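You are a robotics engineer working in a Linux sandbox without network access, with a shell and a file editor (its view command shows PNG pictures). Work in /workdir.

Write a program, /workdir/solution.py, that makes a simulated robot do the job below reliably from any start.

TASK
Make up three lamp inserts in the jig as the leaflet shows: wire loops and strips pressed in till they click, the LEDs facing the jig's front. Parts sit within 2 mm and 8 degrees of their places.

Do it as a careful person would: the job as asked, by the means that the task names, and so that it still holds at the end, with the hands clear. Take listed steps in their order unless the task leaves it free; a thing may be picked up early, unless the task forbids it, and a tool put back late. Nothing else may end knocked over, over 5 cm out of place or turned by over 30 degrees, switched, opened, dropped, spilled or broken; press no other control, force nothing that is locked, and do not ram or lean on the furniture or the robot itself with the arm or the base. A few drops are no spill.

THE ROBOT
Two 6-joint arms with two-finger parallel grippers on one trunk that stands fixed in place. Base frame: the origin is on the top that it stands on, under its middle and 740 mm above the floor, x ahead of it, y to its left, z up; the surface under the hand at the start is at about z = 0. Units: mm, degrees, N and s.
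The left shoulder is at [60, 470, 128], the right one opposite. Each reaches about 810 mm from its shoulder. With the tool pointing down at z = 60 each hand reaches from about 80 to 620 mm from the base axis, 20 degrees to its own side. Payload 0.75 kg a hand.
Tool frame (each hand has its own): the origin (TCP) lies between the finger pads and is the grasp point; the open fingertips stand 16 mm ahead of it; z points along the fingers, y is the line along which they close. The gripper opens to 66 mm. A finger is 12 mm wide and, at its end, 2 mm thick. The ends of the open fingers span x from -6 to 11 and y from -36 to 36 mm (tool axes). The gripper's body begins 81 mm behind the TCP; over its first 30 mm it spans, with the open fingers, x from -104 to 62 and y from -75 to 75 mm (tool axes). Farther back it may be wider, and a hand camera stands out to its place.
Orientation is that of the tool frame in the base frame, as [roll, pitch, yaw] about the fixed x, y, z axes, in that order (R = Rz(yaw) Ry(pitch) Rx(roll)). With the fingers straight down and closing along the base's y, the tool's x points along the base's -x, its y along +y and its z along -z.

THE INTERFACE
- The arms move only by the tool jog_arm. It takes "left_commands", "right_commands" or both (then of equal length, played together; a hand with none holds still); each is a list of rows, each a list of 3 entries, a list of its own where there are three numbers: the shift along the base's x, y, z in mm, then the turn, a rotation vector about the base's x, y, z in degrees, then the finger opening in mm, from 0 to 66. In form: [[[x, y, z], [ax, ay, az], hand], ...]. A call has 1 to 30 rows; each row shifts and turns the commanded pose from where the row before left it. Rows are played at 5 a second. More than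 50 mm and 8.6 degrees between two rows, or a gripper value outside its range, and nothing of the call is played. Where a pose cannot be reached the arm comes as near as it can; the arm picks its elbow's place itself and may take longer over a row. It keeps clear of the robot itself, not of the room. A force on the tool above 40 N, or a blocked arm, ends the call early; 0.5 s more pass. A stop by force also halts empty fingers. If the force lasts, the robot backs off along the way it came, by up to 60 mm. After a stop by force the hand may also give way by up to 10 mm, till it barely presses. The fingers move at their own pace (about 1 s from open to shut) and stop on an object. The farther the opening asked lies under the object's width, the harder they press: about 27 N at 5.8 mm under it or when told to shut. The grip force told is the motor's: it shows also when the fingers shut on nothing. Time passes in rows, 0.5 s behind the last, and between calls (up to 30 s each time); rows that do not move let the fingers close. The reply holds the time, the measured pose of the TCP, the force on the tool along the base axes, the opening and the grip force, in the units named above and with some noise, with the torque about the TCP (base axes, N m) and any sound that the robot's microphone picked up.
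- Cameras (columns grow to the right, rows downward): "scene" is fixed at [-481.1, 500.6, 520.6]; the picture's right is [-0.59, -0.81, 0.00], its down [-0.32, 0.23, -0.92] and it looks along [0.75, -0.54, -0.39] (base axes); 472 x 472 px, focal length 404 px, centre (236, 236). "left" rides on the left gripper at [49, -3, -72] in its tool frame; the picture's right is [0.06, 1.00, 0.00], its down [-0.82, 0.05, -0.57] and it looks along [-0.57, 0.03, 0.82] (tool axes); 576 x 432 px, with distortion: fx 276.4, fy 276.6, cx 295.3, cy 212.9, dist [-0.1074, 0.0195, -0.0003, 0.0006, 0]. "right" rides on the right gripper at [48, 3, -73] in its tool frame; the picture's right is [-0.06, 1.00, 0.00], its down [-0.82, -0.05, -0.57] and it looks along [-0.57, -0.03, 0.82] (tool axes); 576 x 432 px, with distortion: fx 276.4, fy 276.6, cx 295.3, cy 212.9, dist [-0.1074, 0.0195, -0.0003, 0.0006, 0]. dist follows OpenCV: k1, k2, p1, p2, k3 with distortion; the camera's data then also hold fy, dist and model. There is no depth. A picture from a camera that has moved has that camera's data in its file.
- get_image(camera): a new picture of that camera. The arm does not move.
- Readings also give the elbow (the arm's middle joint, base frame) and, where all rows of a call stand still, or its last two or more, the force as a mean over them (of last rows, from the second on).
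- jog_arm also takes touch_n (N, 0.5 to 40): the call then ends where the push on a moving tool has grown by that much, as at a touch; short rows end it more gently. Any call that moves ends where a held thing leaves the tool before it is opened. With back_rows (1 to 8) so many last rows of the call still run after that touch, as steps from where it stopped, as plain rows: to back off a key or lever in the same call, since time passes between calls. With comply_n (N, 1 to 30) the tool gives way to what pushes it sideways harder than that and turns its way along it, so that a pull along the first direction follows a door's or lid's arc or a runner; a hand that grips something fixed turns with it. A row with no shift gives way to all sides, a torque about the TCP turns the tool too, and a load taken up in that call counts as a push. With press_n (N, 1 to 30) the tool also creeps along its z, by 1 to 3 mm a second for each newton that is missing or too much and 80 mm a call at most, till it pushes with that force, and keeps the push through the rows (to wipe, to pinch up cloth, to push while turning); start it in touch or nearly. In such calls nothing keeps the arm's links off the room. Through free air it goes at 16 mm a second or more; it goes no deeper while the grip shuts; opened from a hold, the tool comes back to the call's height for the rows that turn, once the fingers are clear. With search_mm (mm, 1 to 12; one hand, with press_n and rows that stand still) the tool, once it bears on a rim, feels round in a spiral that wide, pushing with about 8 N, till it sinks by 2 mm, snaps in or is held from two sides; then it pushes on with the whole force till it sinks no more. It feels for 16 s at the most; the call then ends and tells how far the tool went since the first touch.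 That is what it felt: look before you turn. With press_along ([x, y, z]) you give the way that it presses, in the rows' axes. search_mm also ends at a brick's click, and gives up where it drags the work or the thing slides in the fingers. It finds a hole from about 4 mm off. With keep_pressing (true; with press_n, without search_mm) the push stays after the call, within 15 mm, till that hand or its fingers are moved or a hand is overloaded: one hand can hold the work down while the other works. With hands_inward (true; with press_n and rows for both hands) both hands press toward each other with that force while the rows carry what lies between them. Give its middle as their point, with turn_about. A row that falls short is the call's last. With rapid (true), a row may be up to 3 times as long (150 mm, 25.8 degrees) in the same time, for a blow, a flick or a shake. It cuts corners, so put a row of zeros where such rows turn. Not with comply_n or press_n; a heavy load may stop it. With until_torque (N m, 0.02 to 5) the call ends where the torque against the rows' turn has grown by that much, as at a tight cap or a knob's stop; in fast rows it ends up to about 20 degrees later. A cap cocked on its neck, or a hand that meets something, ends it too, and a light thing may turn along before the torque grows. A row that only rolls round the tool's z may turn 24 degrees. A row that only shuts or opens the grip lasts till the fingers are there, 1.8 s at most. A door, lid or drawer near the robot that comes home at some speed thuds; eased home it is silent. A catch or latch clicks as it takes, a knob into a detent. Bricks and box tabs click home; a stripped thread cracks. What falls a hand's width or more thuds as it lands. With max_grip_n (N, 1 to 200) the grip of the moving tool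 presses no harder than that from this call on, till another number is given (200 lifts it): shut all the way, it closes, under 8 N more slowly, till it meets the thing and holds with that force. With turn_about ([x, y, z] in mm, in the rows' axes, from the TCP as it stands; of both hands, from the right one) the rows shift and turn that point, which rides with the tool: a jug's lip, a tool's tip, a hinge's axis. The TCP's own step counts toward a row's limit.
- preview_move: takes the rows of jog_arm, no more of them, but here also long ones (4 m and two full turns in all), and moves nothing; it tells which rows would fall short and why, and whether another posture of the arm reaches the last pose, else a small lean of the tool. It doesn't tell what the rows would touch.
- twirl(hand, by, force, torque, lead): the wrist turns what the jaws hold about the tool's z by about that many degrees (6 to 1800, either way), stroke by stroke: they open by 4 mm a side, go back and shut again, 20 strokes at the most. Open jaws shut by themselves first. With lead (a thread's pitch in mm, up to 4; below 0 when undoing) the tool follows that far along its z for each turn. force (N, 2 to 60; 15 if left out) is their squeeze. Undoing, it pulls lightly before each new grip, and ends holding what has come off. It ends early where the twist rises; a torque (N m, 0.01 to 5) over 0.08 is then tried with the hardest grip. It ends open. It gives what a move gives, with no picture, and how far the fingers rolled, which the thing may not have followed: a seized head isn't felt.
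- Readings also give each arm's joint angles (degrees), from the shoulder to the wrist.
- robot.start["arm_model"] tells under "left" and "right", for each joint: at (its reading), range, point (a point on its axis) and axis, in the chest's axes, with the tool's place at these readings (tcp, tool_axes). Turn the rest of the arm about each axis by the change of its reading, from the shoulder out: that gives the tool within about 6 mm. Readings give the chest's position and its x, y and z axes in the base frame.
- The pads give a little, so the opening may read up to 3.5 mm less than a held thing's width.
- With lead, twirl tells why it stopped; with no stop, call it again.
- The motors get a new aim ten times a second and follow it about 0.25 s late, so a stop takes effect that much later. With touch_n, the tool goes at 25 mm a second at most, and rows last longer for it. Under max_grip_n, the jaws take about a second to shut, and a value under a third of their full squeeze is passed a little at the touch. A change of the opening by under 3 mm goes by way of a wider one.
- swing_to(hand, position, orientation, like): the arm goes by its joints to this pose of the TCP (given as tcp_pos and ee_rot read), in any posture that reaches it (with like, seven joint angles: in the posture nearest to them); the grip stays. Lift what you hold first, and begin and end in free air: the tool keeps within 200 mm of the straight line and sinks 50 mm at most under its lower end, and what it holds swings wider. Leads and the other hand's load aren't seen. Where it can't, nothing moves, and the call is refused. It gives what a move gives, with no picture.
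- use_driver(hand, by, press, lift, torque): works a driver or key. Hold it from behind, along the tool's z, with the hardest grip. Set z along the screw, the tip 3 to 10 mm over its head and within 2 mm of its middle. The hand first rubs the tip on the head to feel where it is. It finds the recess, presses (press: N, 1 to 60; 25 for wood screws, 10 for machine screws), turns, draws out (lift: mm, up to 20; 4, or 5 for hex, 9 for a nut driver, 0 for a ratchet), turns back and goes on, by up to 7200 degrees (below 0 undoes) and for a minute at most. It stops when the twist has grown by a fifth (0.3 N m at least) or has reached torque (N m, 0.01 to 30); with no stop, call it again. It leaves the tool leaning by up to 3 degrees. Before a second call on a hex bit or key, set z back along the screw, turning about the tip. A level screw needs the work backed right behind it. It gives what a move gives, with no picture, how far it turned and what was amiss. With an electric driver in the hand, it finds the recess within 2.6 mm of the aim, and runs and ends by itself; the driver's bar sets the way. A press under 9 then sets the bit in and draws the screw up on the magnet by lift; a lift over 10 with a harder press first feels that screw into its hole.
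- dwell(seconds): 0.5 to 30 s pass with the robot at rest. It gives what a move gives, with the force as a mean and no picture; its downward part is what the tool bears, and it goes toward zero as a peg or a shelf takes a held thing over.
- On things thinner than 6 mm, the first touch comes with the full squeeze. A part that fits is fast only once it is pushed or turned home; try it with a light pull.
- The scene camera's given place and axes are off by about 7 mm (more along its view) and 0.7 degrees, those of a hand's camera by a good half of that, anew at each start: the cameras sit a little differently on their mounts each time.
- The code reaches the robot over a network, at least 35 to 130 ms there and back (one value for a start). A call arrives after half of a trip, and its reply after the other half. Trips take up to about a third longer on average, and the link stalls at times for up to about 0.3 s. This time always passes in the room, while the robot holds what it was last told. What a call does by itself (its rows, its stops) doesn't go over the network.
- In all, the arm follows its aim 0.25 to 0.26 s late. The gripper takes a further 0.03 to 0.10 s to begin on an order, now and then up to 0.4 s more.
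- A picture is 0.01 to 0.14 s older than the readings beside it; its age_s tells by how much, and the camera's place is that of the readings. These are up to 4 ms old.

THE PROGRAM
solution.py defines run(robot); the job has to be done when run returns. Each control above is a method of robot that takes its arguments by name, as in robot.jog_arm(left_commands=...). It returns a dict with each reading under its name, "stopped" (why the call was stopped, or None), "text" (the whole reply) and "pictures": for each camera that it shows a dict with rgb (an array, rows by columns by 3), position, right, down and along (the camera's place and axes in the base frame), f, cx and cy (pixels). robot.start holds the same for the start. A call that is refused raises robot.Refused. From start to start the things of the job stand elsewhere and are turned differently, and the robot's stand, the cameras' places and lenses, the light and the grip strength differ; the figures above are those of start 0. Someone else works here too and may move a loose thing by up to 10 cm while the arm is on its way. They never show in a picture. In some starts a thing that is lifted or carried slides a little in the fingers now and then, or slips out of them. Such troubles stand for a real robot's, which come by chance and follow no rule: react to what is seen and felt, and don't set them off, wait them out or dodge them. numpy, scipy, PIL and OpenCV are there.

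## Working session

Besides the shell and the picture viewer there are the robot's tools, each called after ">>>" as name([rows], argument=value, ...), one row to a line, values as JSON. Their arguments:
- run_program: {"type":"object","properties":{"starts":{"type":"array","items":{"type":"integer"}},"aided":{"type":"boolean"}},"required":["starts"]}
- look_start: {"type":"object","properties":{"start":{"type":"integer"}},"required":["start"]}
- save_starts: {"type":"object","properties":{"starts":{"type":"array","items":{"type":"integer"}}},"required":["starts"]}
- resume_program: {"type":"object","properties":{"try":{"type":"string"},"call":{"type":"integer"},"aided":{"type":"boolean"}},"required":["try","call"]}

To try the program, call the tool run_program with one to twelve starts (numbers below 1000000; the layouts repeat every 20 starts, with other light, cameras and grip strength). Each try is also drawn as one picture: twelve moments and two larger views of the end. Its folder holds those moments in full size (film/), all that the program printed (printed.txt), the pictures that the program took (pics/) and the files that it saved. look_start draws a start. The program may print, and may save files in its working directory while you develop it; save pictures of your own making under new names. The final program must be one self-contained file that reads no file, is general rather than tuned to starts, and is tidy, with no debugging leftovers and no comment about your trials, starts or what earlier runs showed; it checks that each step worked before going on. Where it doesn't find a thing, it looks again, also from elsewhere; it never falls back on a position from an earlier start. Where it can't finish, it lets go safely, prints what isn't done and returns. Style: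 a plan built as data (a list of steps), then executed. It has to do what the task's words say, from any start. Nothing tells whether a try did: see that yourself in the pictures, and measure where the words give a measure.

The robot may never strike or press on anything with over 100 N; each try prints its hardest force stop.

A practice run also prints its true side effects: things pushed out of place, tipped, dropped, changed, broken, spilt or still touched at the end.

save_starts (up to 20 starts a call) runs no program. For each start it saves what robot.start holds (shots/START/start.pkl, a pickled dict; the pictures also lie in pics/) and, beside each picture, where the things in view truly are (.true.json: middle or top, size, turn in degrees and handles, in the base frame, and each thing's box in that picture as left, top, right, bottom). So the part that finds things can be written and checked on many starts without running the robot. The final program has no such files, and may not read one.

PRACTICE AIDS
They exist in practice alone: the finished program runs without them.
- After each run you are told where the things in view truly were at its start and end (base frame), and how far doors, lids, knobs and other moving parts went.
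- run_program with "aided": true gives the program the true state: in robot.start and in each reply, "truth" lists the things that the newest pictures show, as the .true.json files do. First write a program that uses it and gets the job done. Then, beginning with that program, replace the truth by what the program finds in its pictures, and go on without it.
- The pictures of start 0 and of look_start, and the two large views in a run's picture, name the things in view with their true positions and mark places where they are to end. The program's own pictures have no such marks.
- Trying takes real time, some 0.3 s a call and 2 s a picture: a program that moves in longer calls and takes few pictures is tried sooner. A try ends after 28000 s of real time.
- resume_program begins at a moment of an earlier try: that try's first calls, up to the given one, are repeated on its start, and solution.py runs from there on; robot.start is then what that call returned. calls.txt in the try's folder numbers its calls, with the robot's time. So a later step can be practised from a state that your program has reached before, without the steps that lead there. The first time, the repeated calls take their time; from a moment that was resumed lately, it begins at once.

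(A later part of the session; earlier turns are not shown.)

```bash
cd /workdir; cat src/c_vision.py src/d_kinematics.py
```

```text
# ---------------------------------------------------------------- vision: draw a model, match it to a picture

class View:
    """A picture with the lens distortion taken out. `read` is the camera's pose as the robot tells it."""

    def __init__(self, shot):
        rgb = np.sqrt(np.asarray(shot["rgb"], np.float32) / 255)
        margin = 40 if "dist" in shot else 0
        self.f, self.centre = float(shot["f"]), np.array([shot["cx"], shot["cy"]], float) + margin
        lens = np.array([[self.f, 0, shot["cx"]], [0, shot.get("fy", self.f), shot["cy"]], [0, 0, 1]])
        ideal = np.array([[self.f, 0, self.centre[0]], [0, self.f, self.centre[1]], [0, 0, 1]])
        height, width = rgb.shape[:2]
        self.size = np.array([width, height]) + 2 * margin
        u, v = cv2.initUndistortRectifyMap(lens, np.array(shot.get("dist", np.zeros(5)), float), None, ideal,
                                           tuple(int(n) for n in self.size), cv2.CV_32FC1)
        self.image = cv2.remap(rgb, u, v, cv2.INTER_CUBIC, borderMode=cv2.BORDER_REPLICATE)
        self.usable = (u > 1) & (v > 1) & (u < width - 2) & (v < height - 2)
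        axes = np.array([shot["right"], shot["down"], shot["along"]], float).T
        self.read = pose(shot["position"], Rotation.from_matrix(axes).as_matrix())

    def pixels(self, points):
        """Where points given in the camera's frame show."""
        points = np.asarray(points, float)
        return points[..., :2] / np.maximum(points[..., 2:], 1.0) * self.f + self.centre

    def rays(self, pixels):
        plane = (np.asarray(pixels, float) - self.centre) / self.f
        return np.concatenate([plane, np.ones_like(plane[..., :1])], -1)

    def on_level(self, camera, pixels, height):
        """The points at that height which show at these pixels, for a camera at that pose."""
        rays = self.rays(pixels) @ camera[:3, :3].T
        return camera[:3, 3] + rays * (height - camera[2, 3]) / np.minimum(rays[..., 2:], -1e-3)


def rasterise(quads, focal, centre, width, height):
    """The number of the nearest quad at each pixel (-1 for none), and the inverse of its depth."""
    normals = np.cross(quads[:, 2] - quads[:, 0], quads[:, 3] - quads[:, 1])
    offsets = np.einsum("ij,ij->i", normals, quads[:, 0])
    shown = np.flatnonzero((offsets < -1e-6) & (quads[..., 2].min(1) > 5))
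    corners = quads[shown, :, :2] / quads[shown, :, 2:] * focal + centre
    planes = normals[shown] / offsets[shown, None]

    def runs(first, last):
        counts = np.maximum(last - first, 0)
        owner = np.repeat(np.arange(len(counts)), counts)
        return owner, np.arange(counts.sum()) + np.repeat(first - np.cumsum(counts) + counts, counts)

    def whole(values, limit):
        return np.clip(np.ceil(values), 0, limit).astype(int)

    face, row = runs(whole(corners[..., 1].min(1), height), whole(corners[..., 1].max(1), height))
    start, end = corners[face], np.roll(corners, -1, 1)[face]
    above, below = start[..., 1] - row[:, None], end[..., 1] - row[:, None]
    crosses = (above <= 0) != (below <= 0)
    column = start[..., 0] + (end[..., 0] - start[..., 0]) * above / np.where(crosses, above - below, 1)
    span, column = runs(whole(np.where(crosses, column, 1e6).min(1), width),
                        whole(np.where(crosses, column, -1e6).max(1), width))
    slope = planes[face, 0] / focal
    base = planes[face, 1] * (row - centre[1]) / focal + planes[face, 2] - slope * centre[0]
    keys = ((slope[span] * column + base[span]) * 1e9).astype(np.int64) * 4096 + (shown[face] + 1)[span]
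    buffer = np.zeros(width * height, np.int64)
    np.maximum.at(buffer, (row * width)[span] + column, keys)
    buffer = buffer.reshape(height, width)
    return (buffer & 4095) - 1, (buffer >> 12) * 1e-9


def band_pass(stack, blur):
    """Keeps the edges of a stack of pictures, and drops their grain and their smooth shading."""
    fine = cv2.GaussianBlur(stack, (0, 0), blur)
    return (fine - cv2.GaussianBlur(fine, (0, 0), 2.2)).reshape(stack.shape)


class Window:
    """A part of a view, scaled down by `shrink`, in which models are drawn and compared with the picture."""
    FINE = 3

    def __init__(self, view, points, shrink=1.0, margin=9):
        pixels = view.pixels(points)
        low = np.clip(np.floor(pixels.min(0) - margin * shrink), 0, view.size).astype(int)
        high = np.clip(np.ceil(pixels.max(0) + margin * shrink), 0, view.size).astype(int)
        self.width, self.height = (int(n) for n in (high - low) // shrink)
        self.empty = min(self.width, self.height) < 12
        if self.empty:
            return
        self.f, self.centre = view.f / shrink, (view.centre - low) / shrink
        part = np.s_[low[1]:high[1], low[0]:high[0]]
        image, usable = view.image[part], view.usable[part].astype(np.float32)
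        if shrink > 1:
            scale, size = np.eye(2, 3) / shrink, (self.width, self.height)
            image = cv2.warpAffine(cv2.GaussianBlur(image, (0, 0), 0.4 * shrink), scale, size)
            usable = cv2.warpAffine(usable, scale, size)
        self.image = np.ascontiguousarray(image)
        self.edges = band_pass(self.image, 0.6)
        self.usable = cv2.erode(usable, np.ones((5, 5), np.uint8)) > 0.99
        self.blur = float(np.hypot(0.7, 0.9 / shrink))

    def draw(self, bodies):
        """Draws (shape, pose in the camera's frame) pairs: each patch's share of each pixel, and what is in front."""
        quads = np.concatenate([apply(at, shape.quads) for shape, at in bodies])
        firsts = np.cumsum([1] + [len(shape.colours) for shape, _ in bodies])
        patch = np.concatenate([[0]] + [shape.patch + first for (shape, _), first in zip(bodies, firsts)])
        owner = np.concatenate([[-1]] + [np.full(len(shape.patch), n) for n, (shape, _) in enumerate(bodies)])
        colours = np.concatenate([[WOOD]] + [shape.colours for shape, _ in bodies])
        fine, width, height = self.FINE, self.width, self.height
        quad, nearness = rasterise(quads, self.f * fine, self.centre * fine + (fine - 1) / 2, width * fine, height * fine)
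        drawn = patch[quad + 1]
        seen = np.bincount(drawn.ravel(), minlength=len(colours)) > 0
        index = (np.cumsum(seen) - 1)[drawn]
        cell = (np.arange(height * fine) // fine * width)[:, None] + np.arange(width * fine) // fine
        count = int(seen.sum())
        shares = np.bincount((cell * count + index).ravel(), minlength=height * width * count)
        shares = shares.reshape(height, width, count).astype(np.float32) / fine ** 2
        front = cv2.dilate(np.floor(nearness * 1e6) * 64 + owner[quad + 1] + 1, np.ones((2 * fine + 1,) * 2, np.uint8))
        front = front[fine // 2::fine, fine // 2::fine].astype(np.int64)
        return shares, np.sqrt(colours[seen] / 255.0), (front & 63) - 1, (front >> 6) * 1e-6

    def explain(self, shares, colours, weights):
        """Finds the colour of each patch, near its nominal one, that explains the picture's edges best."""
        used = weights > 0
        root = np.sqrt(weights[used])[:, None]
        basis = band_pass(shares, self.blur)[used]
        weighted, target = basis * root, self.edges[used] * root
        nominal = (shares[used] @ colours).mean(0)
        colours = colours * self.image[used].mean(0) / nominal
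        normal = (weighted.T @ weighted).astype(float)
        stiff = np.diag(0.03 * np.diag(normal) + 0.05)
        colours = np.linalg.solve(normal + stiff, weighted.T @ target + stiff @ colours).astype(np.float32)
        return colours, self.edges[used] - basis @ colours

    def motion(self, picture, nearness, mine, at):
        """How the drawn picture's edges change with the six parts of a twist of the body at that pose."""
        row, column = np.nonzero(mine)
        rays = np.stack([(column - self.centre[0]) / self.f, (row - self.centre[1]) / self.f, np.ones(len(row))], 1)
        near = np.maximum(nearness[mine], 1e-4)[:, None]
        lever = rays / near - at[:3, 3]
        moves = np.concatenate([np.broadcast_to(at[:3, :3].T, (len(row), 3, 3)),
                                np.cross(at[:3, :3].T, lever[:, None]) * np.radians(1)], 1)
        flow = (moves[..., :2] - rays[:, None, :2] * moves[..., 2:]) * (near * self.f)[:, None]
        down, right = np.gradient(picture, axis=(0, 1))
        change = np.zeros((self.height, self.width, 3, 6), np.float32)
        change[mine] = -(right[mine][..., None] * flow[:, None, :, 0] + down[mine][..., None] * flow[:, None, :, 1])
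        return band_pass(change.reshape(self.height, self.width, 18), self.blur).reshape(change.shape)


class Match:
    """A body's pose in the camera's frame, its information matrix, and the share of the edges that it explains."""

    def __init__(self, at, information=None, score=0.0, area=0.0):
        self.at, self.score, self.area = at, score, area
        self.information = np.zeros((6, 6)) if information is None else information


def match(view, shape, guess, doubt, shrinks=(2.0, 1.0), around=(), start=None, rounds=7):
    """Fits the pose of a shape to a view, from coarse to fine.

    `doubt` is the covariance of the guess, as a twist in the shape's frame. `around` lists other
    (shape, pose) pairs, which are drawn where they are.
    """
    at, prior, found = guess if start is None else start, np.linalg.inv(doubt), Match(guess)
    for shrink in shrinks:
        window = Window(view, apply(at, shape.corners), shrink)
        if window.empty:
            return Match(guess)
        for _ in range(rounds):
            shares, colours, owner, nearness = window.draw([(shape, at), *around])
            mine = owner == 0
            used = (cv2.dilate(mine.astype(np.uint8), np.ones((5, 5), np.uint8)) > 0) & window.usable
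            if used.sum() < 30:
                return Match(guess)
            weights = used.astype(np.float32)
            _, misfit = window.explain(shares, colours, weights)
            misfit = np.square(misfit).sum(1)
            scale = 2.0 * np.mean(misfit) + 1e-6
            weights[used] = 1 / (1 + misfit / scale)
            colours, misfit = window.explain(shares, colours, weights)
            jacobian = window.motion(shares @ colours, nearness, mine, at)[used].reshape(-1, 6).astype(float)
            weighted = jacobian * np.repeat(weights[used], 3)[:, None] / (scale * 12)
            information = weighted.T @ jacobian
            step = np.linalg.solve(information + prior, weighted.T @ misfit.ravel() - prior @ twist_of(inv(guess) @ at))
            at = at @ nudge(step * 1.25)
            score = 1 - np.square(misfit).sum() / np.square(window.edges[used]).sum()
            found = Match(at, information, float(score), float(used.sum() * shrink ** 2))
            if step @ (information + prior) @ step < 0.3:
                break
    return found


def slide(view, shape, guess, reach, shrink=2.0, around=()):
    """Slides the drawn shape over the picture by up to `reach` pixels. Gives the best pose and its correlation."""
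    window = Window(view, apply(guess, shape.corners), shrink, 6 + reach / shrink)
    if window.empty:
        return guess, -1.0
    shares, colours, owner, _ = window.draw([(shape, guess), *around])
    mine = cv2.dilate((owner == 0).astype(np.uint8), np.ones((3, 3), np.uint8))
    if mine.sum() < 20:
        return guess, -1.0
    left, top, width, height = cv2.boundingRect(mine)
    part = np.s_[top:top + height, left:left + width]
    mask = np.repeat(mine[part][..., None], 3, 2).astype(np.float32)
    pattern = band_pass((shares @ colours).astype(np.float32), 1.0)[part] * mask
    steps = int(reach / shrink)
    picture = band_pass(window.image, 0.9) * window.usable[..., None]
    picture = np.pad(picture, ((steps, steps), (steps, steps), (0, 0)))
    picture = picture[top:top + height + 2 * steps, left:left + width + 2 * steps]
    energy = np.maximum(cv2.matchTemplate(picture * picture, mask, cv2.TM_CCORR), 0)
    power = float(np.square(pattern).sum())
    agreement = cv2.matchTemplate(picture, pattern, cv2.TM_CCORR) / np.sqrt((energy + 0.03 * power) * power + 1e-9)
    _, best, _, where = cv2.minMaxLoc(agreement)
    middle = apply(guess, shape.corners.mean(0))
    moved = view.rays(view.pixels(middle) + (np.array(where) - steps) * shrink) * middle[2]
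    return pose(moved - middle) @ guess, best


def fit_fingers(views, opening, guess):
    """The tool's pose in the camera's frame, from the outline of the dark fingers against changing backgrounds."""
    view, (points, directions) = views[0], finger_edges(opening)
    light = np.max([np.square(each.image.mean(2)) for each in views], 0)
    twist = np.zeros(6)
    for reach in (30, 14, 6, 3):
        pixels = view.pixels(apply(guess @ nudge(twist), points))
        along = view.pixels(apply(guess @ nudge(twist), points + 0.1 * directions)) - pixels
        outward = along[:, ::-1] * [-1, 1] / np.linalg.norm(along, axis=1, keepdims=True)
        steps = np.arange(-reach, reach + 0.1, 0.25)
        lines = (pixels[:, None] + outward[:, None] * steps[:, None]).astype(np.float32)
        profiles = cv2.remap(light, lines[..., 0], lines[..., 1], cv2.INTER_LINEAR, borderMode=cv2.BORDER_REPLICATE)
        rise = cv2.GaussianBlur(np.gradient(profiles, axis=1), (0, 0), 4, sigmaY=0.01)
        edge, weights = lines[np.arange(len(lines)), rise.argmax(1)], np.clip(rise.max(1) / 0.005, 0, 1) * 6 / reach

        def misfit(trial):
            off = ((view.pixels(apply(guess @ nudge(trial), points)) - edge) * outward).sum(1)
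            return np.r_[off * weights, trial / (3, 3, 3, 0.6, 0.6, 0.6)]

        result = least_squares(misfit, twist, loss="cauchy")
        twist = result.x
    return guess @ nudge(twist) if np.percentile(np.abs(result.fun), 70) < 1 else None


# ---------------------------------------------------------------- the arms' geometry

SHOULDER = {"left": np.array([60.0, 470.0, 128.0]), "right": np.array([60.0, -470.0, 128.0])}
ELBOW, FOREARM, HAND = np.array([59.55, 0.0, 300.0]), 300.0, 199.74
LOWEST, HIGHEST = np.array([-150, -95, 24, -165, 12, -168.0]), np.array([150, 66, 168, 165, 122, 168.0])


def about(axis, degrees):
    """Turns about one axis (0, 1 or 2) by an array of angles."""
    angle, first, second = np.radians(degrees), (axis + 1) % 3, (axis + 2) % 3
    result = np.zeros(np.shape(angle) + (4, 4))
    result[..., axis, axis] = result[..., 3, 3] = 1
    result[..., first, first] = result[..., second, second] = np.cos(angle)
    result[..., second, first], result[..., first, second] = np.sin(angle), -np.sin(angle)
    return result


def links(side, joints):
    """The frames of the six links, the last one at the TCP, for one posture or an array of them."""
    frame, frames = pose(SHOULDER[side]), []
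    for n, (step, axis) in enumerate(zip((0 * Z, 0 * Z, ELBOW, FOREARM * Z, 0 * Z, HAND * Z), (2, 1, 1, 2, 1, 2))):
        frame = frame @ pose(step) @ about(axis, np.asarray(joints)[..., n])
        frames.append(frame)
    return frames


def forward(side, joints):
    return links(side, joints)[-1]


def inverse(side, tool):
    """The joint angles, elbow up and wrist bent down, for one tool pose or an array of them."""
    wrist = tool[..., :3, 3] - HAND * tool[..., :3, 2] - SHOULDER[side]
    upper, crook = norm(ELBOW), np.arctan2(ELBOW[0], ELBOW[2])
    bend = np.arccos(np.clip((np.square(wrist).sum(-1) - upper ** 2 - FOREARM ** 2) / (2 * upper * FOREARM), -1, 1))
    lift = np.arctan2(np.hypot(wrist[..., 0], wrist[..., 1]), wrist[..., 2])
    lift = lift - np.arctan2(FOREARM * np.sin(bend), upper + FOREARM * np.cos(bend))
    arm = np.degrees([np.arctan2(wrist[..., 1], wrist[..., 0]), lift - crook, bend + crook])
    rest = np.swapaxes(about(2, arm[0]) @ about(1, arm[1] + arm[2]), -1, -2)[..., :3, :3] @ tool[..., :3, :3]
    hand = np.degrees([np.arctan2(rest[..., 1, 2], rest[..., 0, 2]), np.arccos(np.clip(rest[..., 2, 2], -1, 1)),
                       np.arctan2(rest[..., 2, 1], -rest[..., 2, 0])])
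    return np.moveaxis(np.concatenate([arm, hand]), 0, -1)


def jacobian(side, joints, point=(0, 0, 0)):
    """The shift (mm) and turn (degrees) of a point of the tool, along the base's axes, for one degree of each joint."""
    frames = links(side, joints)
    axes = np.array([frame[:3, axis] for frame, axis in zip(frames, (2, 1, 1, 2, 1, 2))])
    levers = apply(frames[-1], point) - np.array([frame[:3, 3] for frame in frames])
    return np.hstack([np.radians(np.cross(axes, levers)), axes]).T


def in_range(joints):
    """How far, in degrees, the joints are from the ends of the range that plans may use."""
    return np.minimum(joints - LOWEST, HIGHEST - joints).min(-1)
```

```bash
cd /workdir; cat src/e_room.py src/f_belief.py src/g_arm.py
```

```text
# ---------------------------------------------------------------- room to move

def box(x0, x1, y0, y1, z0, z1):
    """A box is the pose of its middle, with its half sizes in the last row."""
    result = pose(((x0 + x1) / 2, (y0 + y1) / 2, (z0 + z1) / 2))
    result[3, :3] = (x1 - x0) / 2, (y1 - y0) / 2, (z1 - z0) / 2
    return result


def placed(at, boxes):
    """Boxes as they stand when their frame is at that pose, or at each of an array of poses."""
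    boxes = np.reshape(boxes, (-1, 4, 4))
    frames = boxes.copy()
    frames[:, 3, :3] = 0
    result = at[..., None, :, :] @ frames
    result[..., 3, :3] = boxes[:, 3, :3]
    return result


def gaps(first, second):
    """The widest gap along any separating axis between each box of one array and its partner in the other."""
    back = np.swapaxes(first[:, :3, :3], 1, 2)
    r, t = back @ second[:, :3, :3], back @ (second[:, :3, 3:] - first[:, :3, 3:])
    size, a, b = np.abs(r), first[:, 3, :3, None], second[:, 3:, :3]
    faces = np.maximum((np.abs(t) - a - (size * b).sum(2, keepdims=True)).max((1, 2)),
                       (np.abs((r * t).sum(1)) - b[:, 0] - (size * a).sum(1)).max(1))
    i, j = [1, 2, 0], [2, 0, 1]
    edges = (np.abs(t[:, j] * r[:, i] - t[:, i] * r[:, j]) - a[:, i] * size[:, j] - a[:, j] * size[:, i]
             - b[..., i] * size[..., j] - b[..., j] * size[..., i])
    sines = np.sqrt(np.maximum(1 - r * r, 1e-4))
    return np.maximum(faces, np.where(sines > 0.05, edges / sines, -np.inf).max((1, 2)))


def nearest(first, second, limit):
    """The least gap, up to a limit, between two sets of boxes, for each of several scenes."""
    def span(boxes):
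        return (np.abs(boxes[..., :3, :3]) * boxes[..., 3:, :3]).sum(-1)

    apart = np.abs(first[:, :, None, :3, 3] - second[:, None, :, :3, 3]) - span(first)[:, :, None] - span(second)[:, None]
    scene, one, other = np.nonzero(apart.max(-1) < limit)
    result = np.full(len(first), float(limit))
    np.minimum.at(result, scene, gaps(first[scene, one], second[scene % len(second), other]))
    return result


def hand_boxes(opening):
    half = opening / 2
    return [box(-24, 24, -40, 40, -130, -100), box(-28, 28, -75, 75, -102, -78), box(-106, -24, -26, 26, -142, -78),
            box(24, 64, -14, 14, -100, -60), box(-22, 30, -half - 24, half + 24, -78, -45),
            box(-17, 20, -half - 18, half + 18, -45, -22), box(-12, 15, -half - 12, half + 12, -22, -4),
            box(-6, 10, -half - 6, half + 6, -4, 8)]


ARM_BOXES = {1: [box(-22, 22, -24, 24, 110, 270), box(-22, 88, -50, 50, 262, 326)],
             2: [box(-24, 24, -50, 50, -25, 60), box(-16, 16, -24, 24, 60, 150), box(-19, 19, -42, 42, 150, 200)],
             3: [box(-22, 22, -38, 38, -100, 20)],
             4: [box(-36, 24, -32, 32, 0, 70)]}
ROBOT_BOXES = np.concatenate(
    [[box(-48, 48, -48, 48, 0, 70)], placed(pose((0, 0, 95), turn(Y * -18.5)), box(-30, 30, -30, 30, -40, 900))]
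    + [placed(flat(x, y, 0, yaw), [box(-102, 102, -43, 43, 0, 14), box(-68, 68, -30, 30, 0, 90), box(-48, 48, -25, 25, 0, 175)])
       for x, y, _ in SHOULDER.values() for yaw in (0, 45, 90, 135)]
    + [placed(flat(x, y), box(-300, -90, -80, 80, 0, 75)) for x, y, _ in SHOULDER.values()])
SWEEP = np.array([9.0, 9.0, 8.0, 5.0, 6.0, 4.0])


def between(path, step=12.0):
    """Postures along a path of joint angles, so close that no point of the arm goes much over a step between two."""
    path = np.asarray(path, float)
    gone = np.r_[0, np.cumsum(np.linalg.norm(np.diff(path, axis=0) * SWEEP, axis=1) + 1e-9)]
    marks = np.union1d(gone, np.arange(0, gone[-1], step))
    return np.stack([np.interp(marks, gone, angles) for angles in path.T], 1)


class Room:
    """The obstacles to one arm, whose hand and load take up the given boxes."""
    AMPLE = 30.0

    def __init__(self, side, obstacles, hand):
        self.side, self.obstacles, self.hand = side, np.asarray(obstacles)[None], hand

    def clearance(self, postures):
        """The least gap in each posture; below zero where the arm collides or a joint leaves its range."""
        postures = np.reshape(postures, (-1, 6))
        frames = links(self.side, postures)
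        arm = np.concatenate([placed(frames[n], boxes) for n, boxes in ARM_BOXES.items()], 1)
        hand = placed(frames[5], self.hand)
        room = nearest(np.concatenate([arm, hand], 1), self.obstacles, self.AMPLE)
        own = nearest(hand[:, 1:], arm[:, :-1], 15.0) * self.AMPLE / 15.0
        return np.where(in_range(postures) < 0, -1.0, np.minimum(room, own))

    def route(self, start, goal):
        """A path of postures with as much clearance as can be found, or None."""
        ends, chance = np.array([start, goal]), np.random.default_rng(0)
        at_ends = self.clearance(ends)
        for wanted, gain, tries in ((24, 0.12, 150), (14, 0.04, 400), (7, 0.0, 1500)):
            def free(postures):
                away = np.linalg.norm((postures[:, None] - ends) * SWEEP, axis=2)
                needed = at_ends - 2 + np.maximum(gain * away, np.minimum(0.15 * away, 6 - at_ends))
                return self.clearance(postures) >= np.minimum(needed.min(1), wanted)

            path = grow(start, goal, free, chance, tries)
            if path is not None:
                return shorten(path, free, chance)
        return None


def grow(start, goal, free, chance, tries):
    """Grows a random tree from each end until they meet."""
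    def extend(tree, target, reach):
        postures, parents = tree
        nearest_one = int(np.argmin(np.linalg.norm((np.array(postures) - target) * SWEEP, axis=1)))
        line = between([postures[nearest_one], target])[1:]
        good = int(np.cumprod(free(line[:reach])).sum())
        if good:
            postures.append(line[good - 1])
            parents.append(nearest_one)
        return good == len(line), good > 0

    def back(tree):
        node, path = len(tree[0]) - 1, []
        while node >= 0:
            path.append(tree[0][node])
            node = tree[1][node]
        return path

    if free(between([start, goal])).all():
        return [start, goal]
    trees = [([start], [-1]), ([goal], [-1])]
    for attempt in range(tries):
        mine, other = trees[attempt % 2], trees[1 - attempt % 2]
        middle = mine[0][chance.integers(len(mine[0]))] if attempt % 4 < 2 else start + (goal - start) * chance.random()
        target = np.clip(middle + chance.normal(size=6) * (20, 25, 25, 25, 25, 35), LOWEST, HIGHEST)
        if extend(mine, target, 20)[1] and extend(other, mine[0][-1], None)[0]:
            return back(trees[0])[::-1] + back(trees[1])[1:]
    return None


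def shorten(path, free, chance):
    """Cuts corners of a path, in all joints or in some."""
    for attempt in range(60):
        path = between(path, 60.0)
        first, last = np.sort(chance.choice(len(path), 2, replace=False))
        part = path[first:last + 1]
        line = np.linspace(part[0], part[-1], len(part))
        cut = line[[0, -1]] if attempt % 2 else np.where(chance.random(6) < 0.5, line, part)
        if free(between(cut)).all():
            path = np.concatenate([path[:first], cut, path[last + 1:]])
        bends = np.linalg.norm(np.diff(np.diff(path, axis=0) / (1e-9 + np.linalg.norm(
            np.diff(path, axis=0), axis=1, keepdims=True)), axis=0), axis=1)
        path = path[np.r_[True, bends > 1e-3, True]]
    return path


# ---------------------------------------------------------------- what is known of the arms and the things

class Belief:
    """A Kalman filter over corrections to the joint readings, the cameras' mounts and the poses of things."""

    def __init__(self):
        self.mean, self.doubt = np.zeros(0), np.zeros((0, 0))

    def add(self, sigmas):
        count = len(sigmas)
        self.mean, self.doubt = np.pad(self.mean, (0, count)), np.pad(self.doubt, (0, count))
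        index = np.arange(len(self.mean) - count, len(self.mean))
        self.loosen(index, sigmas)
        return index

    def loosen(self, index, sigmas):
        self.doubt[index, index] += np.square(sigmas)

    def relation(self, first, second):
        """The pose of the second frame in the first, and how it changes with each correction."""
        at, slopes = inv(first.at) @ second.at, np.zeros((6, len(self.mean)))
        for n in np.setxor1d(first.depends, second.depends):
            self.mean[n] += 0.01
            slopes[:, n] = twist_of(inv(at) @ inv(first.at) @ second.at) / 0.01
            self.mean[n] -= 0.01
        return at, slopes

    def expect(self, first, second):
        """The pose of the second frame in the first, and its covariance."""
        at, slopes = self.relation(first, second)
        return at, slopes @ self.doubt @ slopes.T

    def learn(self, first, second, measured, noise, gate=45.0):
        """Takes in a measured pose of the second frame in the first, unless it is too much of a surprise."""
        before = self.mean.copy()
        for _ in range(3):
            at, slopes = self.relation(first, second)
            surprise = twist_of(inv(at) @ measured) + slopes @ (self.mean - before)
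            weight = np.linalg.inv(slopes @ self.doubt @ slopes.T + noise)
            gain = self.doubt @ slopes.T @ weight
            self.mean = before + gain @ surprise
        if surprise @ weight @ surprise > gate:
            self.mean = before
            return False
        self.doubt = self.doubt - gain @ slopes @ self.doubt
        self.doubt = (self.doubt + self.doubt.T) / 2
        return True


class Frame:
    """An uncertain pose in the frame of a parent, or in the base frame."""

    def __init__(self, belief, local, sigmas, parent=None):
        self.belief = belief
        self.put(local, sigmas, parent)

    def put(self, local, sigmas, parent=None):
        self.nominal, self.index, self.parent = local, self.belief.add(sigmas), parent

    @property
    def local(self):
        return self.nominal @ nudge(self.belief.mean[self.index])

    @property
    def at(self):
        return self.local if self.parent is None else self.parent.at @ self.local

    @property
    def depends(self):
        return self.index if self.parent is None else np.r_[self.parent.depends, self.index]


# ---------------------------------------------------------------- moving an arm

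SIGNS = {"left": np.array([-1, 1, 1, -1, 1, -1]), "right": np.ones(6)}
SCATTER = np.array([0.1, 0.1, 0.16, 0.1, 0.1, 0.0])
SAG = np.array([0, 0.12, 0.16, 0.19, 0, 0])
STIFFNESS = np.array([0.75, 4.6, 3.96, 0.175, 0.65, 0.18])
WIDE, TIP = 66.0, np.array([3.65, 0.0, 16.0])
# tolerances for the place (mm) and the turn (degrees) of a point of the tool, along the base's axes
FINE, FAIR, ROUGH = np.array([(0.4, 0.4, 1.0, 1.5, 1.5, 1.0), (0.8, 0.8, 0.9, 1.5, 1.5, 1.2), (1.5, 1.5, 2.0, 2.0, 2.0, 2.0)])
JOINT_SETS = np.array(list(itertools.product((0, 1), repeat=6)))[1:]


class Trouble(Exception):
    """A step didn't go as it should."""


def tool_in(reply, side):
    return pose(reply[side + "_tcp_pos"], Rotation.from_euler("xyz", reply[side + "_ee_rot"], degrees=True).as_matrix())


def joints_in(reply, side):
    """The joint angles that agree best with the told angles and the told pose, which are both rounded."""
    told = np.delete(reply[side + "_joint angles"], 2) * SIGNS[side]
    tool, rough, weights = tool_in(reply, side), forward(side, told), np.repeat([20.0, 15.0], 3)
    effect = jacobian(side, told) * weights[:, None]
    off = np.r_[tool[:3, 3] - rough[:3, 3], turn_of(tool[:3, :3] @ rough[:3, :3].T)] * weights
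    return told + np.linalg.solve(effect.T @ effect + 900 * np.eye(6), effect.T @ off)


class Posture:
    """An arm at one moment. `read` holds the joint angles that the motors tell, `joints` those taken for true."""

    def __init__(self, belief, side, depends, read):
        self.belief, self.side, self.depends = belief, side, depends
        self.note(read)

    def note(self, read):
        self.read, self.levers = read, jacobian(self.side, read)[2]

    def offsets(self, levers):
        constant, sag = self.belief.mean[self.depends].reshape(2, 6)
        return constant + sag * levers

    def as_read(self, joints):
        return joints - self.offsets(jacobian(self.side, joints)[2])

    @property
    def joints(self):
        return self.read + self.offsets(self.levers)

    @property
    def at(self):
        return forward(self.side, self.joints)


class Arm(Posture):
    """One arm. Each joint comes to rest `droop` degrees short of its aim, give or take the `play` of its friction."""

    def __init__(self, robot, belief, side):
        super().__init__(belief, side, belief.add([1.2] * 6 + [0, 0.03, 0.04, 0.08, 0.08, 0]), joints_in(robot.start, side))
        self.robot, self.opening, self.bias, self.clicked, self.grasp = robot, WIDE, np.zeros(6), False, None
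        self.take(robot.start)
        self.aim = self.last_look = self.read
        mount = inv(tool_in(robot.start, side)) @ View(robot.start["pictures"][side]).read
        self.camera = Frame(belief, mount, (3, 3, 3, 0.4, 0.4, 0.4), self)
        self.pinch = Frame(belief, pose(TIP), np.zeros(6), self)

    @property
    def play(self):
        return np.array([0.28, 0.1 + 0.06 * abs(self.levers[1]), 0.44, 0.15, 0.11, 0.2])

    @property
    def droop(self):
        return self.bias + SAG * self.levers

    def note_droop(self, sense, gain):
        """Learns from the last move, in which each joint went up (1), down (-1) or stayed (0)."""
        lead = self.aim - self.read - self.droop
        self.bias = self.bias + gain * (lead - np.where(sense == 0, np.clip(lead, -self.play, self.play), sense * self.play))

    def take(self, reply):
        self.reply = reply
        self.note(joints_in(reply, self.side))
        self.width, self.squeeze = reply[self.side + "_gripper_width"], reply[self.side + "_finger_force"]
        for sound in re.findall("snap|click|pop", str(reply.get("heard"))):
            self.clicked = sound != "pop"
        DEBUG(1 if reply.get("heard") or reply["stopped"] else 9, "heard", reply.get("heard"), reply["stopped"])
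        if reply["stopped"]:
            self.aim = self.read
            raise Trouble(f"the {self.side} arm was stopped: {reply['stopped']}")

    def swing(self, aim):
        """Gives the joints these aims, whatever they were before."""
        tool = forward(self.side, aim)
        angles = Rotation.from_matrix(tool[:3, :3]).as_euler("xyz", degrees=True)
        self.aim = aim
        self.take(self.robot.swing_to(hand=self.side, position=tool[:3, 3].tolist(), orientation=angles.tolist(),
                                      like=np.insert(aim * SIGNS[self.side], 2, 0).tolist()))

    def send(self, aims, **options):
        """Plays one row for each of these joint aims."""
        for first in range(0, len(aims), 30):
            part = np.array([self.aim, *aims[first:first + 30]])
            tools = forward(self.side, part)
            rows = [[(b[:3, 3] - a[:3, 3]).tolist(), turn_of(b[:3, :3] @ a[:3, :3].T).tolist(), float(self.opening)]
                    for a, b in zip(tools, tools[1:])]
            reply = self.robot.jog_arm(**{self.side + "_commands": rows}, **options)
            self.aim = part[-1]
            self.take(reply)

    def follow(self, path, pace=1.0):
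        """Goes along a path of true joint angles that begins where the arm is, starting and ending gently."""
        path = between(path, 3.0)
        goal = self.as_read(path[-1]) + self.bias + SAG * jacobian(self.side, path[-1])[2]
        shift = np.linspace(self.read + self.droop - path[0], goal - path[-1], len(path))
        play, aims = self.play, [self.aim]
        slack = np.clip(self.aim - self.read - self.droop, -play, play)
        for step, target in zip(np.diff(path, axis=0), (path + shift)[1:]):
            slack = np.clip(slack + 6 * step, -play, play)
            aims.append(target + slack)
        tools = forward(self.side, np.array(aims))
        shifts = np.linalg.norm(np.diff(tools[:, :3, 3], axis=0), axis=1)
        turns = np.linalg.norm(np.diff(tools[:, :3, :3], axis=0), axis=(1, 2)) * np.degrees(1) / np.sqrt(2)
        gone = np.r_[0, np.cumsum(np.maximum(shifts / 44, turns / 8) / pace + 1e-9)]
        speeds = np.ones(2) * 0.35
        while speeds.sum() < gone[-1]:
            count = np.arange(1, len(speeds) + 2)
            speeds = np.minimum(1, 0.35 * np.minimum(count, count[::-1]))
        marks = np.cumsum(speeds) * gone[-1] / speeds.sum()
        aims = np.stack([np.interp(marks, gone, angles) for angles in np.transpose(aims)], 1)
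        self.arrive(aims, slack)
        self.note_droop(np.sign(slack) * (np.abs(path[-1] - path[max(len(path) - 10, 0)]) > 3 * play), 0.5)

    def arrive(self, aims, slack):
        """The robot ignores a very small change of its aim, so the last row is made to roll the tool a little."""
        aims, sense = np.array(aims), 1 if slack[5] >= 0 else -1
        aims[-1, 5] += sense * self.play[5] - slack[5]
        aims[-2, 5] = aims[-1, 5] - sense * max(1.3, sense * (aims[-1, 5] - aims[-2, 5]))
        self.send(aims)

    def glide(self, tool, pace=0.4):
        """Goes straight to a pose of the tool."""
        here = self.at
        shift, spin = tool[:3, 3] - here[:3, 3], turn_of(tool[:3, :3] @ here[:3, :3].T)
        tools = [pose(here[:3, 3] + shift * share, turn(spin * share) @ here[:3, :3]) for share in np.linspace(0, 1, 9)]
        path = inverse(self.side, np.array(tools))
        if in_range(path).min() < -4 or np.abs(np.diff(path, axis=0)).max() > 25:
            raise Trouble(f"the {self.side} arm can't go straight on")
        self.follow(path, pace)

    def error(self, tool, point):
        here = self.at
        return np.r_[apply(tool, point) - apply(here, point), turn_of(tool[:3, :3] @ here[:3, :3].T)]

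    def advance(self, steps, free=True):
        """Turns the joints by small angles. Those that are to stay are aimed at the middle of their play."""
        before, slack = self.read, np.sign(steps) * self.play
        aim = self.read + self.droop + steps + slack
        self.arrive([(self.aim + aim) / 2, aim], slack)
        if free:
            self.note_droop(np.sign(self.read - before) * (np.abs(self.read - before) > 0.08), 0.3)
        DEBUG(2, "      dq", steps, "got", self.read - before, "bias", self.bias)

    def steps_for(self, move, point, tolerance):
        """Joint turns for a small move of a point of the tool. Each joint that turns adds scatter, so few do."""
        effect = jacobian(self.side, self.joints, point) / tolerance[:, None]
        wanted, effects = move / tolerance, effect * JOINT_SETS[:, None]
        steps = np.linalg.solve(effects.transpose(0, 2, 1) @ effects + 0.05 * np.eye(6), (wanted @ effects)[..., None])[..., 0]
        scatter = SCATTER * JOINT_SETS * np.linalg.norm(effect, axis=0)
        return steps[np.argmin(np.square(steps @ effect.T - wanted).sum(1) + 0.6 * np.square(scatter).sum(1))]

    def shoulder_turn(self, joints, point, height):
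        """The turn of the shoulder alone that raises a point of the tool by that much."""
        return np.eye(6)[1] * height / jacobian(self.side, joints, point)[2, 1]

    def settle(self, tool, point, tolerance, tries=8):
        """Brings a point of the tool to where it is in that pose. Tells how many tolerances it is still off."""
        if norm(self.error(tool, point)[:3]) > 12:
            self.glide(tool, 0.3)
        while (off := np.abs(self.error(tool, point) / tolerance).max()) > 1 and tries:
            DEBUG(2, "    step", self.error(tool, point))
            self.advance(self.steps_for(self.error(tool, point), point, tolerance))
            tries -= 1
        DEBUG(2, "   settled", self.error(tool, point), tries)
        return off

    def push(self, steps, force, point):
        """Turns the joints by small angles and has a point of the tool push with about that force beyond."""
        bearing = np.degrees(force @ jacobian(self.side, self.joints, point)[:3]) / 1000 / STIFFNESS
        slack = np.sign(steps) * self.play
        aim = self.read + self.droop + steps + slack + bearing
        self.arrive([(self.aim + aim) / 2, aim], slack)

    def set_opening(self, opening, **options):
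        self.opening = opening
        self.send([self.aim], **options)

    def photo(self):
        return Photo(self, self.robot.get_image(camera=self.side)["pictures"][self.side])


class Photo(View):
    """A view from the camera of an arm at rest. Its pose follows what is learnt about the arm later on."""

    def __init__(self, arm, shot):
        super().__init__(shot)
        self.arm, self.width, self.inside = arm, arm.width, self.usable
        self.posture, self.depends = Posture(arm.belief, arm.side, arm.depends, arm.read), arm.camera.depends
        self.hide_fingers()

    @property
    def at(self):
        return self.posture.at @ self.arm.camera.local

    def hide_fingers(self, other=None):
        """Leaves out the pixels that the fingers cover, and those of another arm, if given."""
        self.usable = self.inside
        hands = [(inv(self.arm.camera.local), self.width, 3)] + ([(inv(self.at) @ other.at, other.width, 7)] if other else [])
        for at, width, margin in hands:
            fingers = rasterise(apply(at, finger_shape(width).quads), self.f, self.centre, *self.size)[0] >= 0
            self.usable = self.usable & (cv2.dilate(fingers.astype(np.uint8), np.ones((margin, margin), np.uint8)) == 0)

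    @cached_property
    def features(self):
        """Maps of how much bluer than the table a pixel is, and whether it is pale or of the table's colour."""
        logs = np.log(np.maximum(cv2.GaussianBlur(self.image, (0, 0), 1.0), 0.02))
        sample = logs[::4, ::4][self.usable[::4, ::4]]
        tint = sample[:, 2] - sample[:, 0]
        red, green, blue = np.moveaxis(logs - np.median(sample[tint <= np.percentile(tint, 25)], 0), -1, 0)
        tint = blue - red

        def ramp(values, none, full):
            return np.clip((values - none) / (full - none), 0, 1)

        maps = {"blue": ramp(tint, 0, 0.6), "wood": ramp(tint, 0.18, 0.1) * ramp(red, -0.6, -0.45),
                "pale": ramp(tint, 0.08, 0.24) * ramp(green - (red + blue) / 2, -0.13, -0.07) * ramp(blue, 0.05, 0.3)}
        return {name: np.where(self.usable, values, np.nan).astype(np.float32) for name, values in maps.items()}
```

```bash
cd /workdir; cat src/h_things.py src/j_grasps.py
```

```text
# ---------------------------------------------------------------- the things of the job, and how to find them

CELL = 4.0
GRID = np.stack(np.meshgrid(np.arange(-160, 860, CELL), np.arange(-640, 880, CELL), [0.0], indexing="ij"), -1)[:, :, 0]
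STANDING = (25, 25, 0.2, 0.1, 0.1, 6)


class Kind:
    """A shape, the boxes to keep clear of, and pairs of points at which a feature is high and low.

    The size that it has in a picture tells its distance to within the share `ranging`.
    """

    def __init__(self, name, shape, boxes, feature=None, probes=(), height=0.0, ranging=0.002):
        self.name, self.shape, self.boxes, self.ranging = name, shape, np.reshape(boxes, (-1, 4, 4)), ranging
        self.feature, self.probes, self.height = feature, np.array(probes, float), height


def rim_probes(high, low, z, count):
    return np.stack([circle(high, z, count)[1:], circle(low, z, count)[1:]], 1)


def around_seats(seats, probes):
    return np.concatenate([apply(seat, probes) for seat in seats])


def leaflet_probes():
    def on_face(up, y):
        return 0.454 * up, y, 0.891 * up

    foot = [(on_face(9, y), (-8, y, 0)) for y in np.linspace(-195, 195, 9)]
    sides = [(on_face(up, 203 * sign), on_face(up, 218 * sign)) for up in (9, 45, 90, 160, 230, 288) for sign in (1, -1)]
    return foot + sides + [(on_face(288, y), on_face(306, y)) for y in np.linspace(-195, 195, 5)]


RING = Kind("ring", ring_shape(), [])
JIG = Kind("jig", plate_shape(), [box(-52, 44, -140, 140, -12, 7)], "blue",
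           around_seats(RINGS, np.concatenate([rim_probes(24.5, 14, 5, 6), rim_probes(24.5, 35, 5, 7)])), BOARD_TOP)
LOOP_RACK = Kind("loop rack", rack_shape((52, 74.7), (3.42, 10.63), (1.1, 8.4), 5.28, LOOP_HOLDERS),
                 [box(-52, 52, -75, 75, -12, 6)], "blue",
                 around_seats(LOOP_HOLDERS, [((0, y / 8, 5), (x, y, 5)) for x, y in ((22, 0), (-22, 0), (0, 26), (0, -26))]), BOARD_TOP)
STRIP_RACK = Kind("strip rack", rack_shape((24, 85), (4.75, 9.85), (1.6, 6.45), 29.7, STRIP_HOLDERS),
                  [box(-24, 24, -85, 85, -12, 0), box(-5, 5, -68, 68, 0, 30)], "blue",
                  around_seats(STRIP_HOLDERS, [((0, 0, 14), (x, y, 14)) for x, y in ((24, 0), (-24, 0), (0, 29), (0, -29))]),
                  BOARD_TOP, 0.03)
LEAFLET = Kind("leaflet", leaflet_shape(),
               [*placed(pose(rotation=turn(Y * -63)), box(-5, 302, -218, 218, -70, 6)), box(50, 200, -218, 218, 0, 60)],
               "pale", leaflet_probes())
CAP = Kind("cap", cap_shape(), [box(-21, 25, -19, 19, 0, 4), box(-15, 15, -13, 13, 0, 13), box(-4, 4, -8, 8, 0, 21.5)], "pale",
           np.concatenate([rim_probes(17, 30, 4, 12), rim_probes(8, 34, 4, 5)]))
LOOP = Kind("loop", loop_shape(), [box(-2, 2, -8, 8, 0, 25)])
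STRIP = Kind("strip", strip_shape(), [box(-3, 3, -6, 6, 0, 90), box(-7, 7, -11, 11, 90, 292)], ranging=0.02)


class Thing(Frame):
    """`home` tells that a part is fitted and checked; `misses` lists the grasps that didn't get hold of it."""
    home, misses = False, ()

    def __init__(self, kind, belief, local, sigmas, parent=None):
        super().__init__(belief, local, sigmas, parent)
        self.kind = kind


def layer(photo, feature, height, farthest=750.0):
    """A feature of a photo as it shows on the grid at one height; NaN where it doesn't."""
    points = apply(inv(photo.at), GRID + Z * height)
    pixels = photo.pixels(points).astype(np.float32)
    pixels[(points[..., 2] < 30) | (np.linalg.norm(points, axis=-1) > farthest)] = -9
    return cv2.remap(photo.features[feature], pixels, None, cv2.INTER_NEAREST, borderValue=np.nan)


def votes(photo, kind, yaws):
    """For each yaw and each place on the grid, the mean contrast between a kind's probes."""
    layers = {z: layer(photo, kind.feature, z + kind.height) for z in np.unique(kind.probes[..., 2])}
    margin = int(np.linalg.norm(kind.probes[..., :2], axis=-1).max() / CELL) + 2
    layers = {z: np.pad(values, margin, constant_values=np.nan) for z, values in layers.items()}
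    result = np.zeros((len(yaws), *GRID.shape[:2]), np.float32)
    for total, yaw in zip(result, yaws):
        corners = np.rint(apply(flat(0, 0, 0, yaw), kind.probes)[..., :2] / CELL).astype(int) + margin
        for pair, heights in zip(corners, kind.probes[..., 2]):
            high, low = (layers[z][x:x + GRID.shape[0], y:y + GRID.shape[1]] for (x, y), z in zip(pair, heights))
            total += cv2.patchNaNs(high - low, 0)
    return result / len(kind.probes)


def peaks(scores, yaws, height, count):
    """The best scores and their poses, no two close together."""
    best, found = scores.max(0), []
    for _ in range(count):
        x, y = np.unravel_index(best.argmax(), best.shape)
        found.append((float(best[x, y]), flat(*GRID[x, y, :2], height, yaws[scores[:, x, y].argmax()])))
        best[max(x - 7, 0):x + 8, max(y - 7, 0):y + 9] = 0
    return found


def covered(boxes, margin):
    """The places on the grid that lie under any of these boxes, if it comes near the table."""
    result = np.zeros(GRID.shape[:2], bool)
    for each in boxes:
        result |= (np.abs((GRID + 5 * Z - each[:3, 3]) @ each[:3, :3]) < each[3, :3] + margin).all(-1)
    return result


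def extent(photo, shape, at):
    """How large a shape shows in a photo, in pixels, and the share of it that can be used."""
    points = apply(at, shape.corners[::3])
    pixels = np.rint(photo.pixels(points)).astype(int)
    inside = (points[:, 2] > 20) & (pixels >= 0).all(1) & (pixels < photo.size).all(1)
    if not inside.any():
        return 0.0, 0.0
    span = np.ptp(np.clip(pixels[points[:, 2] > 20], 0, photo.size), axis=0)
    return float(np.sqrt(span.prod())), photo.usable[pixels[inside, 1], pixels[inside, 0]].sum() / len(points)


def variants(photo, shape, guess, doubt, step):
    """Poses, `step` pixels apart, along the way in which a doubt changes a shape's look the most, shifts aside."""
    corners, axes = shape.corners[::3], np.linalg.cholesky(doubt + 1e-6 * np.eye(6))
    flows = np.array([photo.pixels(apply(guess @ nudge(0.1 * axis), corners)) for axis in axes.T])
    flows = (flows - photo.pixels(apply(guess, corners))) * 10 / np.sqrt(len(corners))
    ways, sizes, _ = np.linalg.svd((flows - flows.mean(1, keepdims=True)).reshape(6, -1), full_matrices=False)
    count = min(int(3.5 * sizes[0] / step), 6)
    return [guess @ nudge(axes @ ways[:, 0] * n * step / sizes[0]) for n in range(-count, count + 1)]


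def locate(photo, shape, guess, doubt, around=()):
    """Matches a shape to a photo, first sliding and turning it about if the guess is too vague."""
    size, share = extent(photo, shape, guess)
    if share < 0.2:
        return Match(guess)
    fine, start = max(1.0, size / 120), None
    reach = 3 * np.sqrt(np.trace(doubt[:3, :3]) / 2) * photo.f / max(guess[2, 3], 50)
    starts = variants(photo, shape, guess, doubt, 2 * fine)
    if reach > 2.5 * fine or len(starts) > 1:
        slid = [slide(photo, shape, each, min(reach + 2, 70), fine * (1.6 if size > 60 else 1), around) for each in starts]
        start = max(slid, key=lambda each: each[1])[0]
    shrinks = (2 * fine, fine) if size > 50 else (fine,)
    return match(photo, shape, guess, 6 * doubt + spread(*[0.4] * 6), shrinks, around, start)


def noise_of(found, kind):
    """The covariance of a match, with what the model's flaws add."""
    far, axes = norm(found.at[:3, 3]), found.at[:3, :3]
    sight = axes.T @ found.at[:3, 3] / far
    flaws = spread(*[0.08 + 0.0007 * far] * 3, *[0.15 + 25 / np.sqrt(found.area + 1)] * 3)
    flaws[:3, :3] += np.outer(sight, sight) * (far * (kind.ranging + 0.25 / np.sqrt(found.area + 1))) ** 2
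    return np.linalg.inv(found.information + np.eye(6) * 1e-4) + flaws


# ---------------------------------------------------------------- choosing a hand and a grasp

STANDOFF = 35.0


class Grasp:
    """A pose of the tool in a part's frame, with the middle of the fingers' ends at `tip`.

    The tool leans about the line along which it closes; a positive lean puts its camera beneath.
    With a skew it comes at the part that much askew, and the fingers may turn the part as they shut.
    """

    def __init__(self, yaw, lean, tip, width, cost, skew=0):
        self.tool = pose(tip, turn(Z * yaw) @ turn(Y * -lean) @ DOWN) @ pose(-TIP)
        self.coming = flat(0, 0, 0, skew) @ self.tool
        self.width, self.opening, self.skew, self.cost = width, width + 14 + 2 * (skew != 0), skew, cost + (skew / 5) ** 2

    def holds(self, width):
        return max(self.width - 3.5, 0.14 * self.width) < width < self.width + 1.5 + 0.25 * abs(self.skew)


class Handling:
    """How a part is held and put in.

    It meets its holder's funnel `mouth` mm above its seat and is through it at `throat`. It takes up to `push` N.
    """

    def __init__(self, grasps, lift, mouth, throat, push, clicks):
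        self.grasps, self.lift, self.mouth, self.throat, self.push, self.clicks = grasps, lift, mouth, throat, push, clicks


def dip(lean):
    return 5 * abs(np.sin(np.radians(lean)))


SKEWS = (0, 12, -12, 20, -20)
# across the cap's tower, along it, and along its block: yaws, the lowest height of the fingers, width, cost and skews
CAP_HOLDS = [((90, 270), 14.2, 6.36, 0.2, SKEWS), ((0, 180), 14.2, 15.18, 2.0, SKEWS), ((0, 180), 6.0, 25.5, 0.0, (0,))]
HANDLING = {
    CAP: Handling([Grasp(yaw, lean, Z * (low + dip(lean)), width, ((lean - 5) / 25) ** 2 + cost, skew)
                   for yaws, low, width, cost, skews in CAP_HOLDS for yaw in yaws for skew in skews
                   for lean in (*range(-50, 51, 10), 55, 60, 68)], 30, 6.5, 4.0, 6, False),
    LOOP: Handling([Grasp(yaw, lean, Z * 17.4, 1.9, ((lean - 15) / 20) ** 2)
                    for yaw in (90, 270) for lean in range(-30, 51, 5)], 30, 5.9, 4.1, 12, True),
    STRIP: Handling([Grasp(yaw, lean, turn(Z * yaw) @ (2.5, 0, height), 1.8, ((lean - 60) / 15) ** 2 + ((height - 50) / 20) ** 2)
                     for yaw in (90, 270) for lean in range(60, 77, 4) for height in range(48, 80, 5)], 40, 8.5, 6.5, 12, True)}


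def backed(tool, distance):
    return tool @ pose(-Z * distance)


def effort(bench, arm, kind, at, part=None):
    """How awkward each of a kind's grasps is for an arm, to take a part or to leave one at a pose; infinite where it won't do."""
    handling = HANDLING[kind]
    tools = at @ np.array([grasp.coming if part else grasp.tool for grasp in handling.grasps])
    joints = inverse(arm.side, np.array([tools, pose(Z * handling.lift) @ tools, backed(tools, STANDOFF)]))
    margin = np.where(np.ptp(joints, axis=0).max(1) < 50, in_range(joints).min(0), -1)
    near = [thing for thing in bench.things if thing.kind is not LEAFLET and norm((thing.at - at)[:2, 3]) < 30]
    obstacles = np.concatenate([bench.obstacles([part, *near, *map(bench.held, bench.arms.values())]), [TABLE]])
    openings, gap = np.array([grasp.opening for grasp in handling.grasps]), np.full(len(tools), -1.0)
    for opening in np.unique(openings[margin > 0]):
        these = (margin > 0) & (openings == opening)
        gap[these] = Room(arm.side, obstacles, hand_boxes(opening)).clearance(joints[:, these]).reshape(3, -1).min(0)
    cost = (np.square(np.maximum(0, 14 - margin) / 7) + np.square(np.maximum(0, 16 - gap) / 5)
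            + np.square(np.maximum(0, 62 - joints[0, :, 2]) / 12))
    return np.where(gap > 2, cost, np.inf)


class Way:
    """An arm and a grasp that take a part to a pose."""

    def __init__(self, cost, arm, part, grasp, goal):
        self.cost, self.arm, self.part, self.grasp, self.goal = cost, arm, part, grasp, goal


def choose(bench, parts, goals, extras=None):
    """The least awkward way to take one of these parts to one of these poses, each of which may have an extra cost."""
    kind, ways = parts[0].kind, []
    grasps, extras = HANDLING[kind].grasps, np.zeros(len(goals)) if extras is None else extras
    for arm in bench.arms.values():
        leaving = [effort(bench, arm, kind, goal) + extra for goal, extra in zip(goals, extras)]
        for part in parts:
            taking = effort(bench, arm, kind, part.at, part) + [grasp.cost + 6 * part.misses.count(grasp) for grasp in grasps]
            ways += [Way((taking + cost).min(), arm, part, grasps[(taking + cost).argmin()], goal) for cost, goal in zip(leaving, goals)]
    return min(ways, key=lambda way: way.cost)


def free_spots(bench):
    """Places on the table near the jig with room for a cap and a hand."""
    jig, taken = bench.all(JIG)[0].at[:3, 3], covered(bench.obstacles(), 55)
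    places = GRID[::12, ::12][~taken[::12, ::12]]
    return sorted(places, key=lambda place: norm(place - jig - (-110, 150, 0)))[:8]


def choose_stopover(bench, caps, goal):
    """The least awkward way to take a cap to a free spot, from which a new grasp takes it on to a pose."""
    spots = [flat(*place, yaw) for place in free_spots(bench) for yaw in range(0, 360, 45)]
    costs = np.array([grasp.cost for grasp in HANDLING[CAP].grasps])
    leaving = {arm: effort(bench, arm, CAP, goal) + costs for arm in bench.arms.values()}
    onward = [min((effort(bench, arm, CAP, spot) + cost).min() for arm, cost in leaving.items()) for spot in spots]
    return choose(bench, caps, spots, onward)
```

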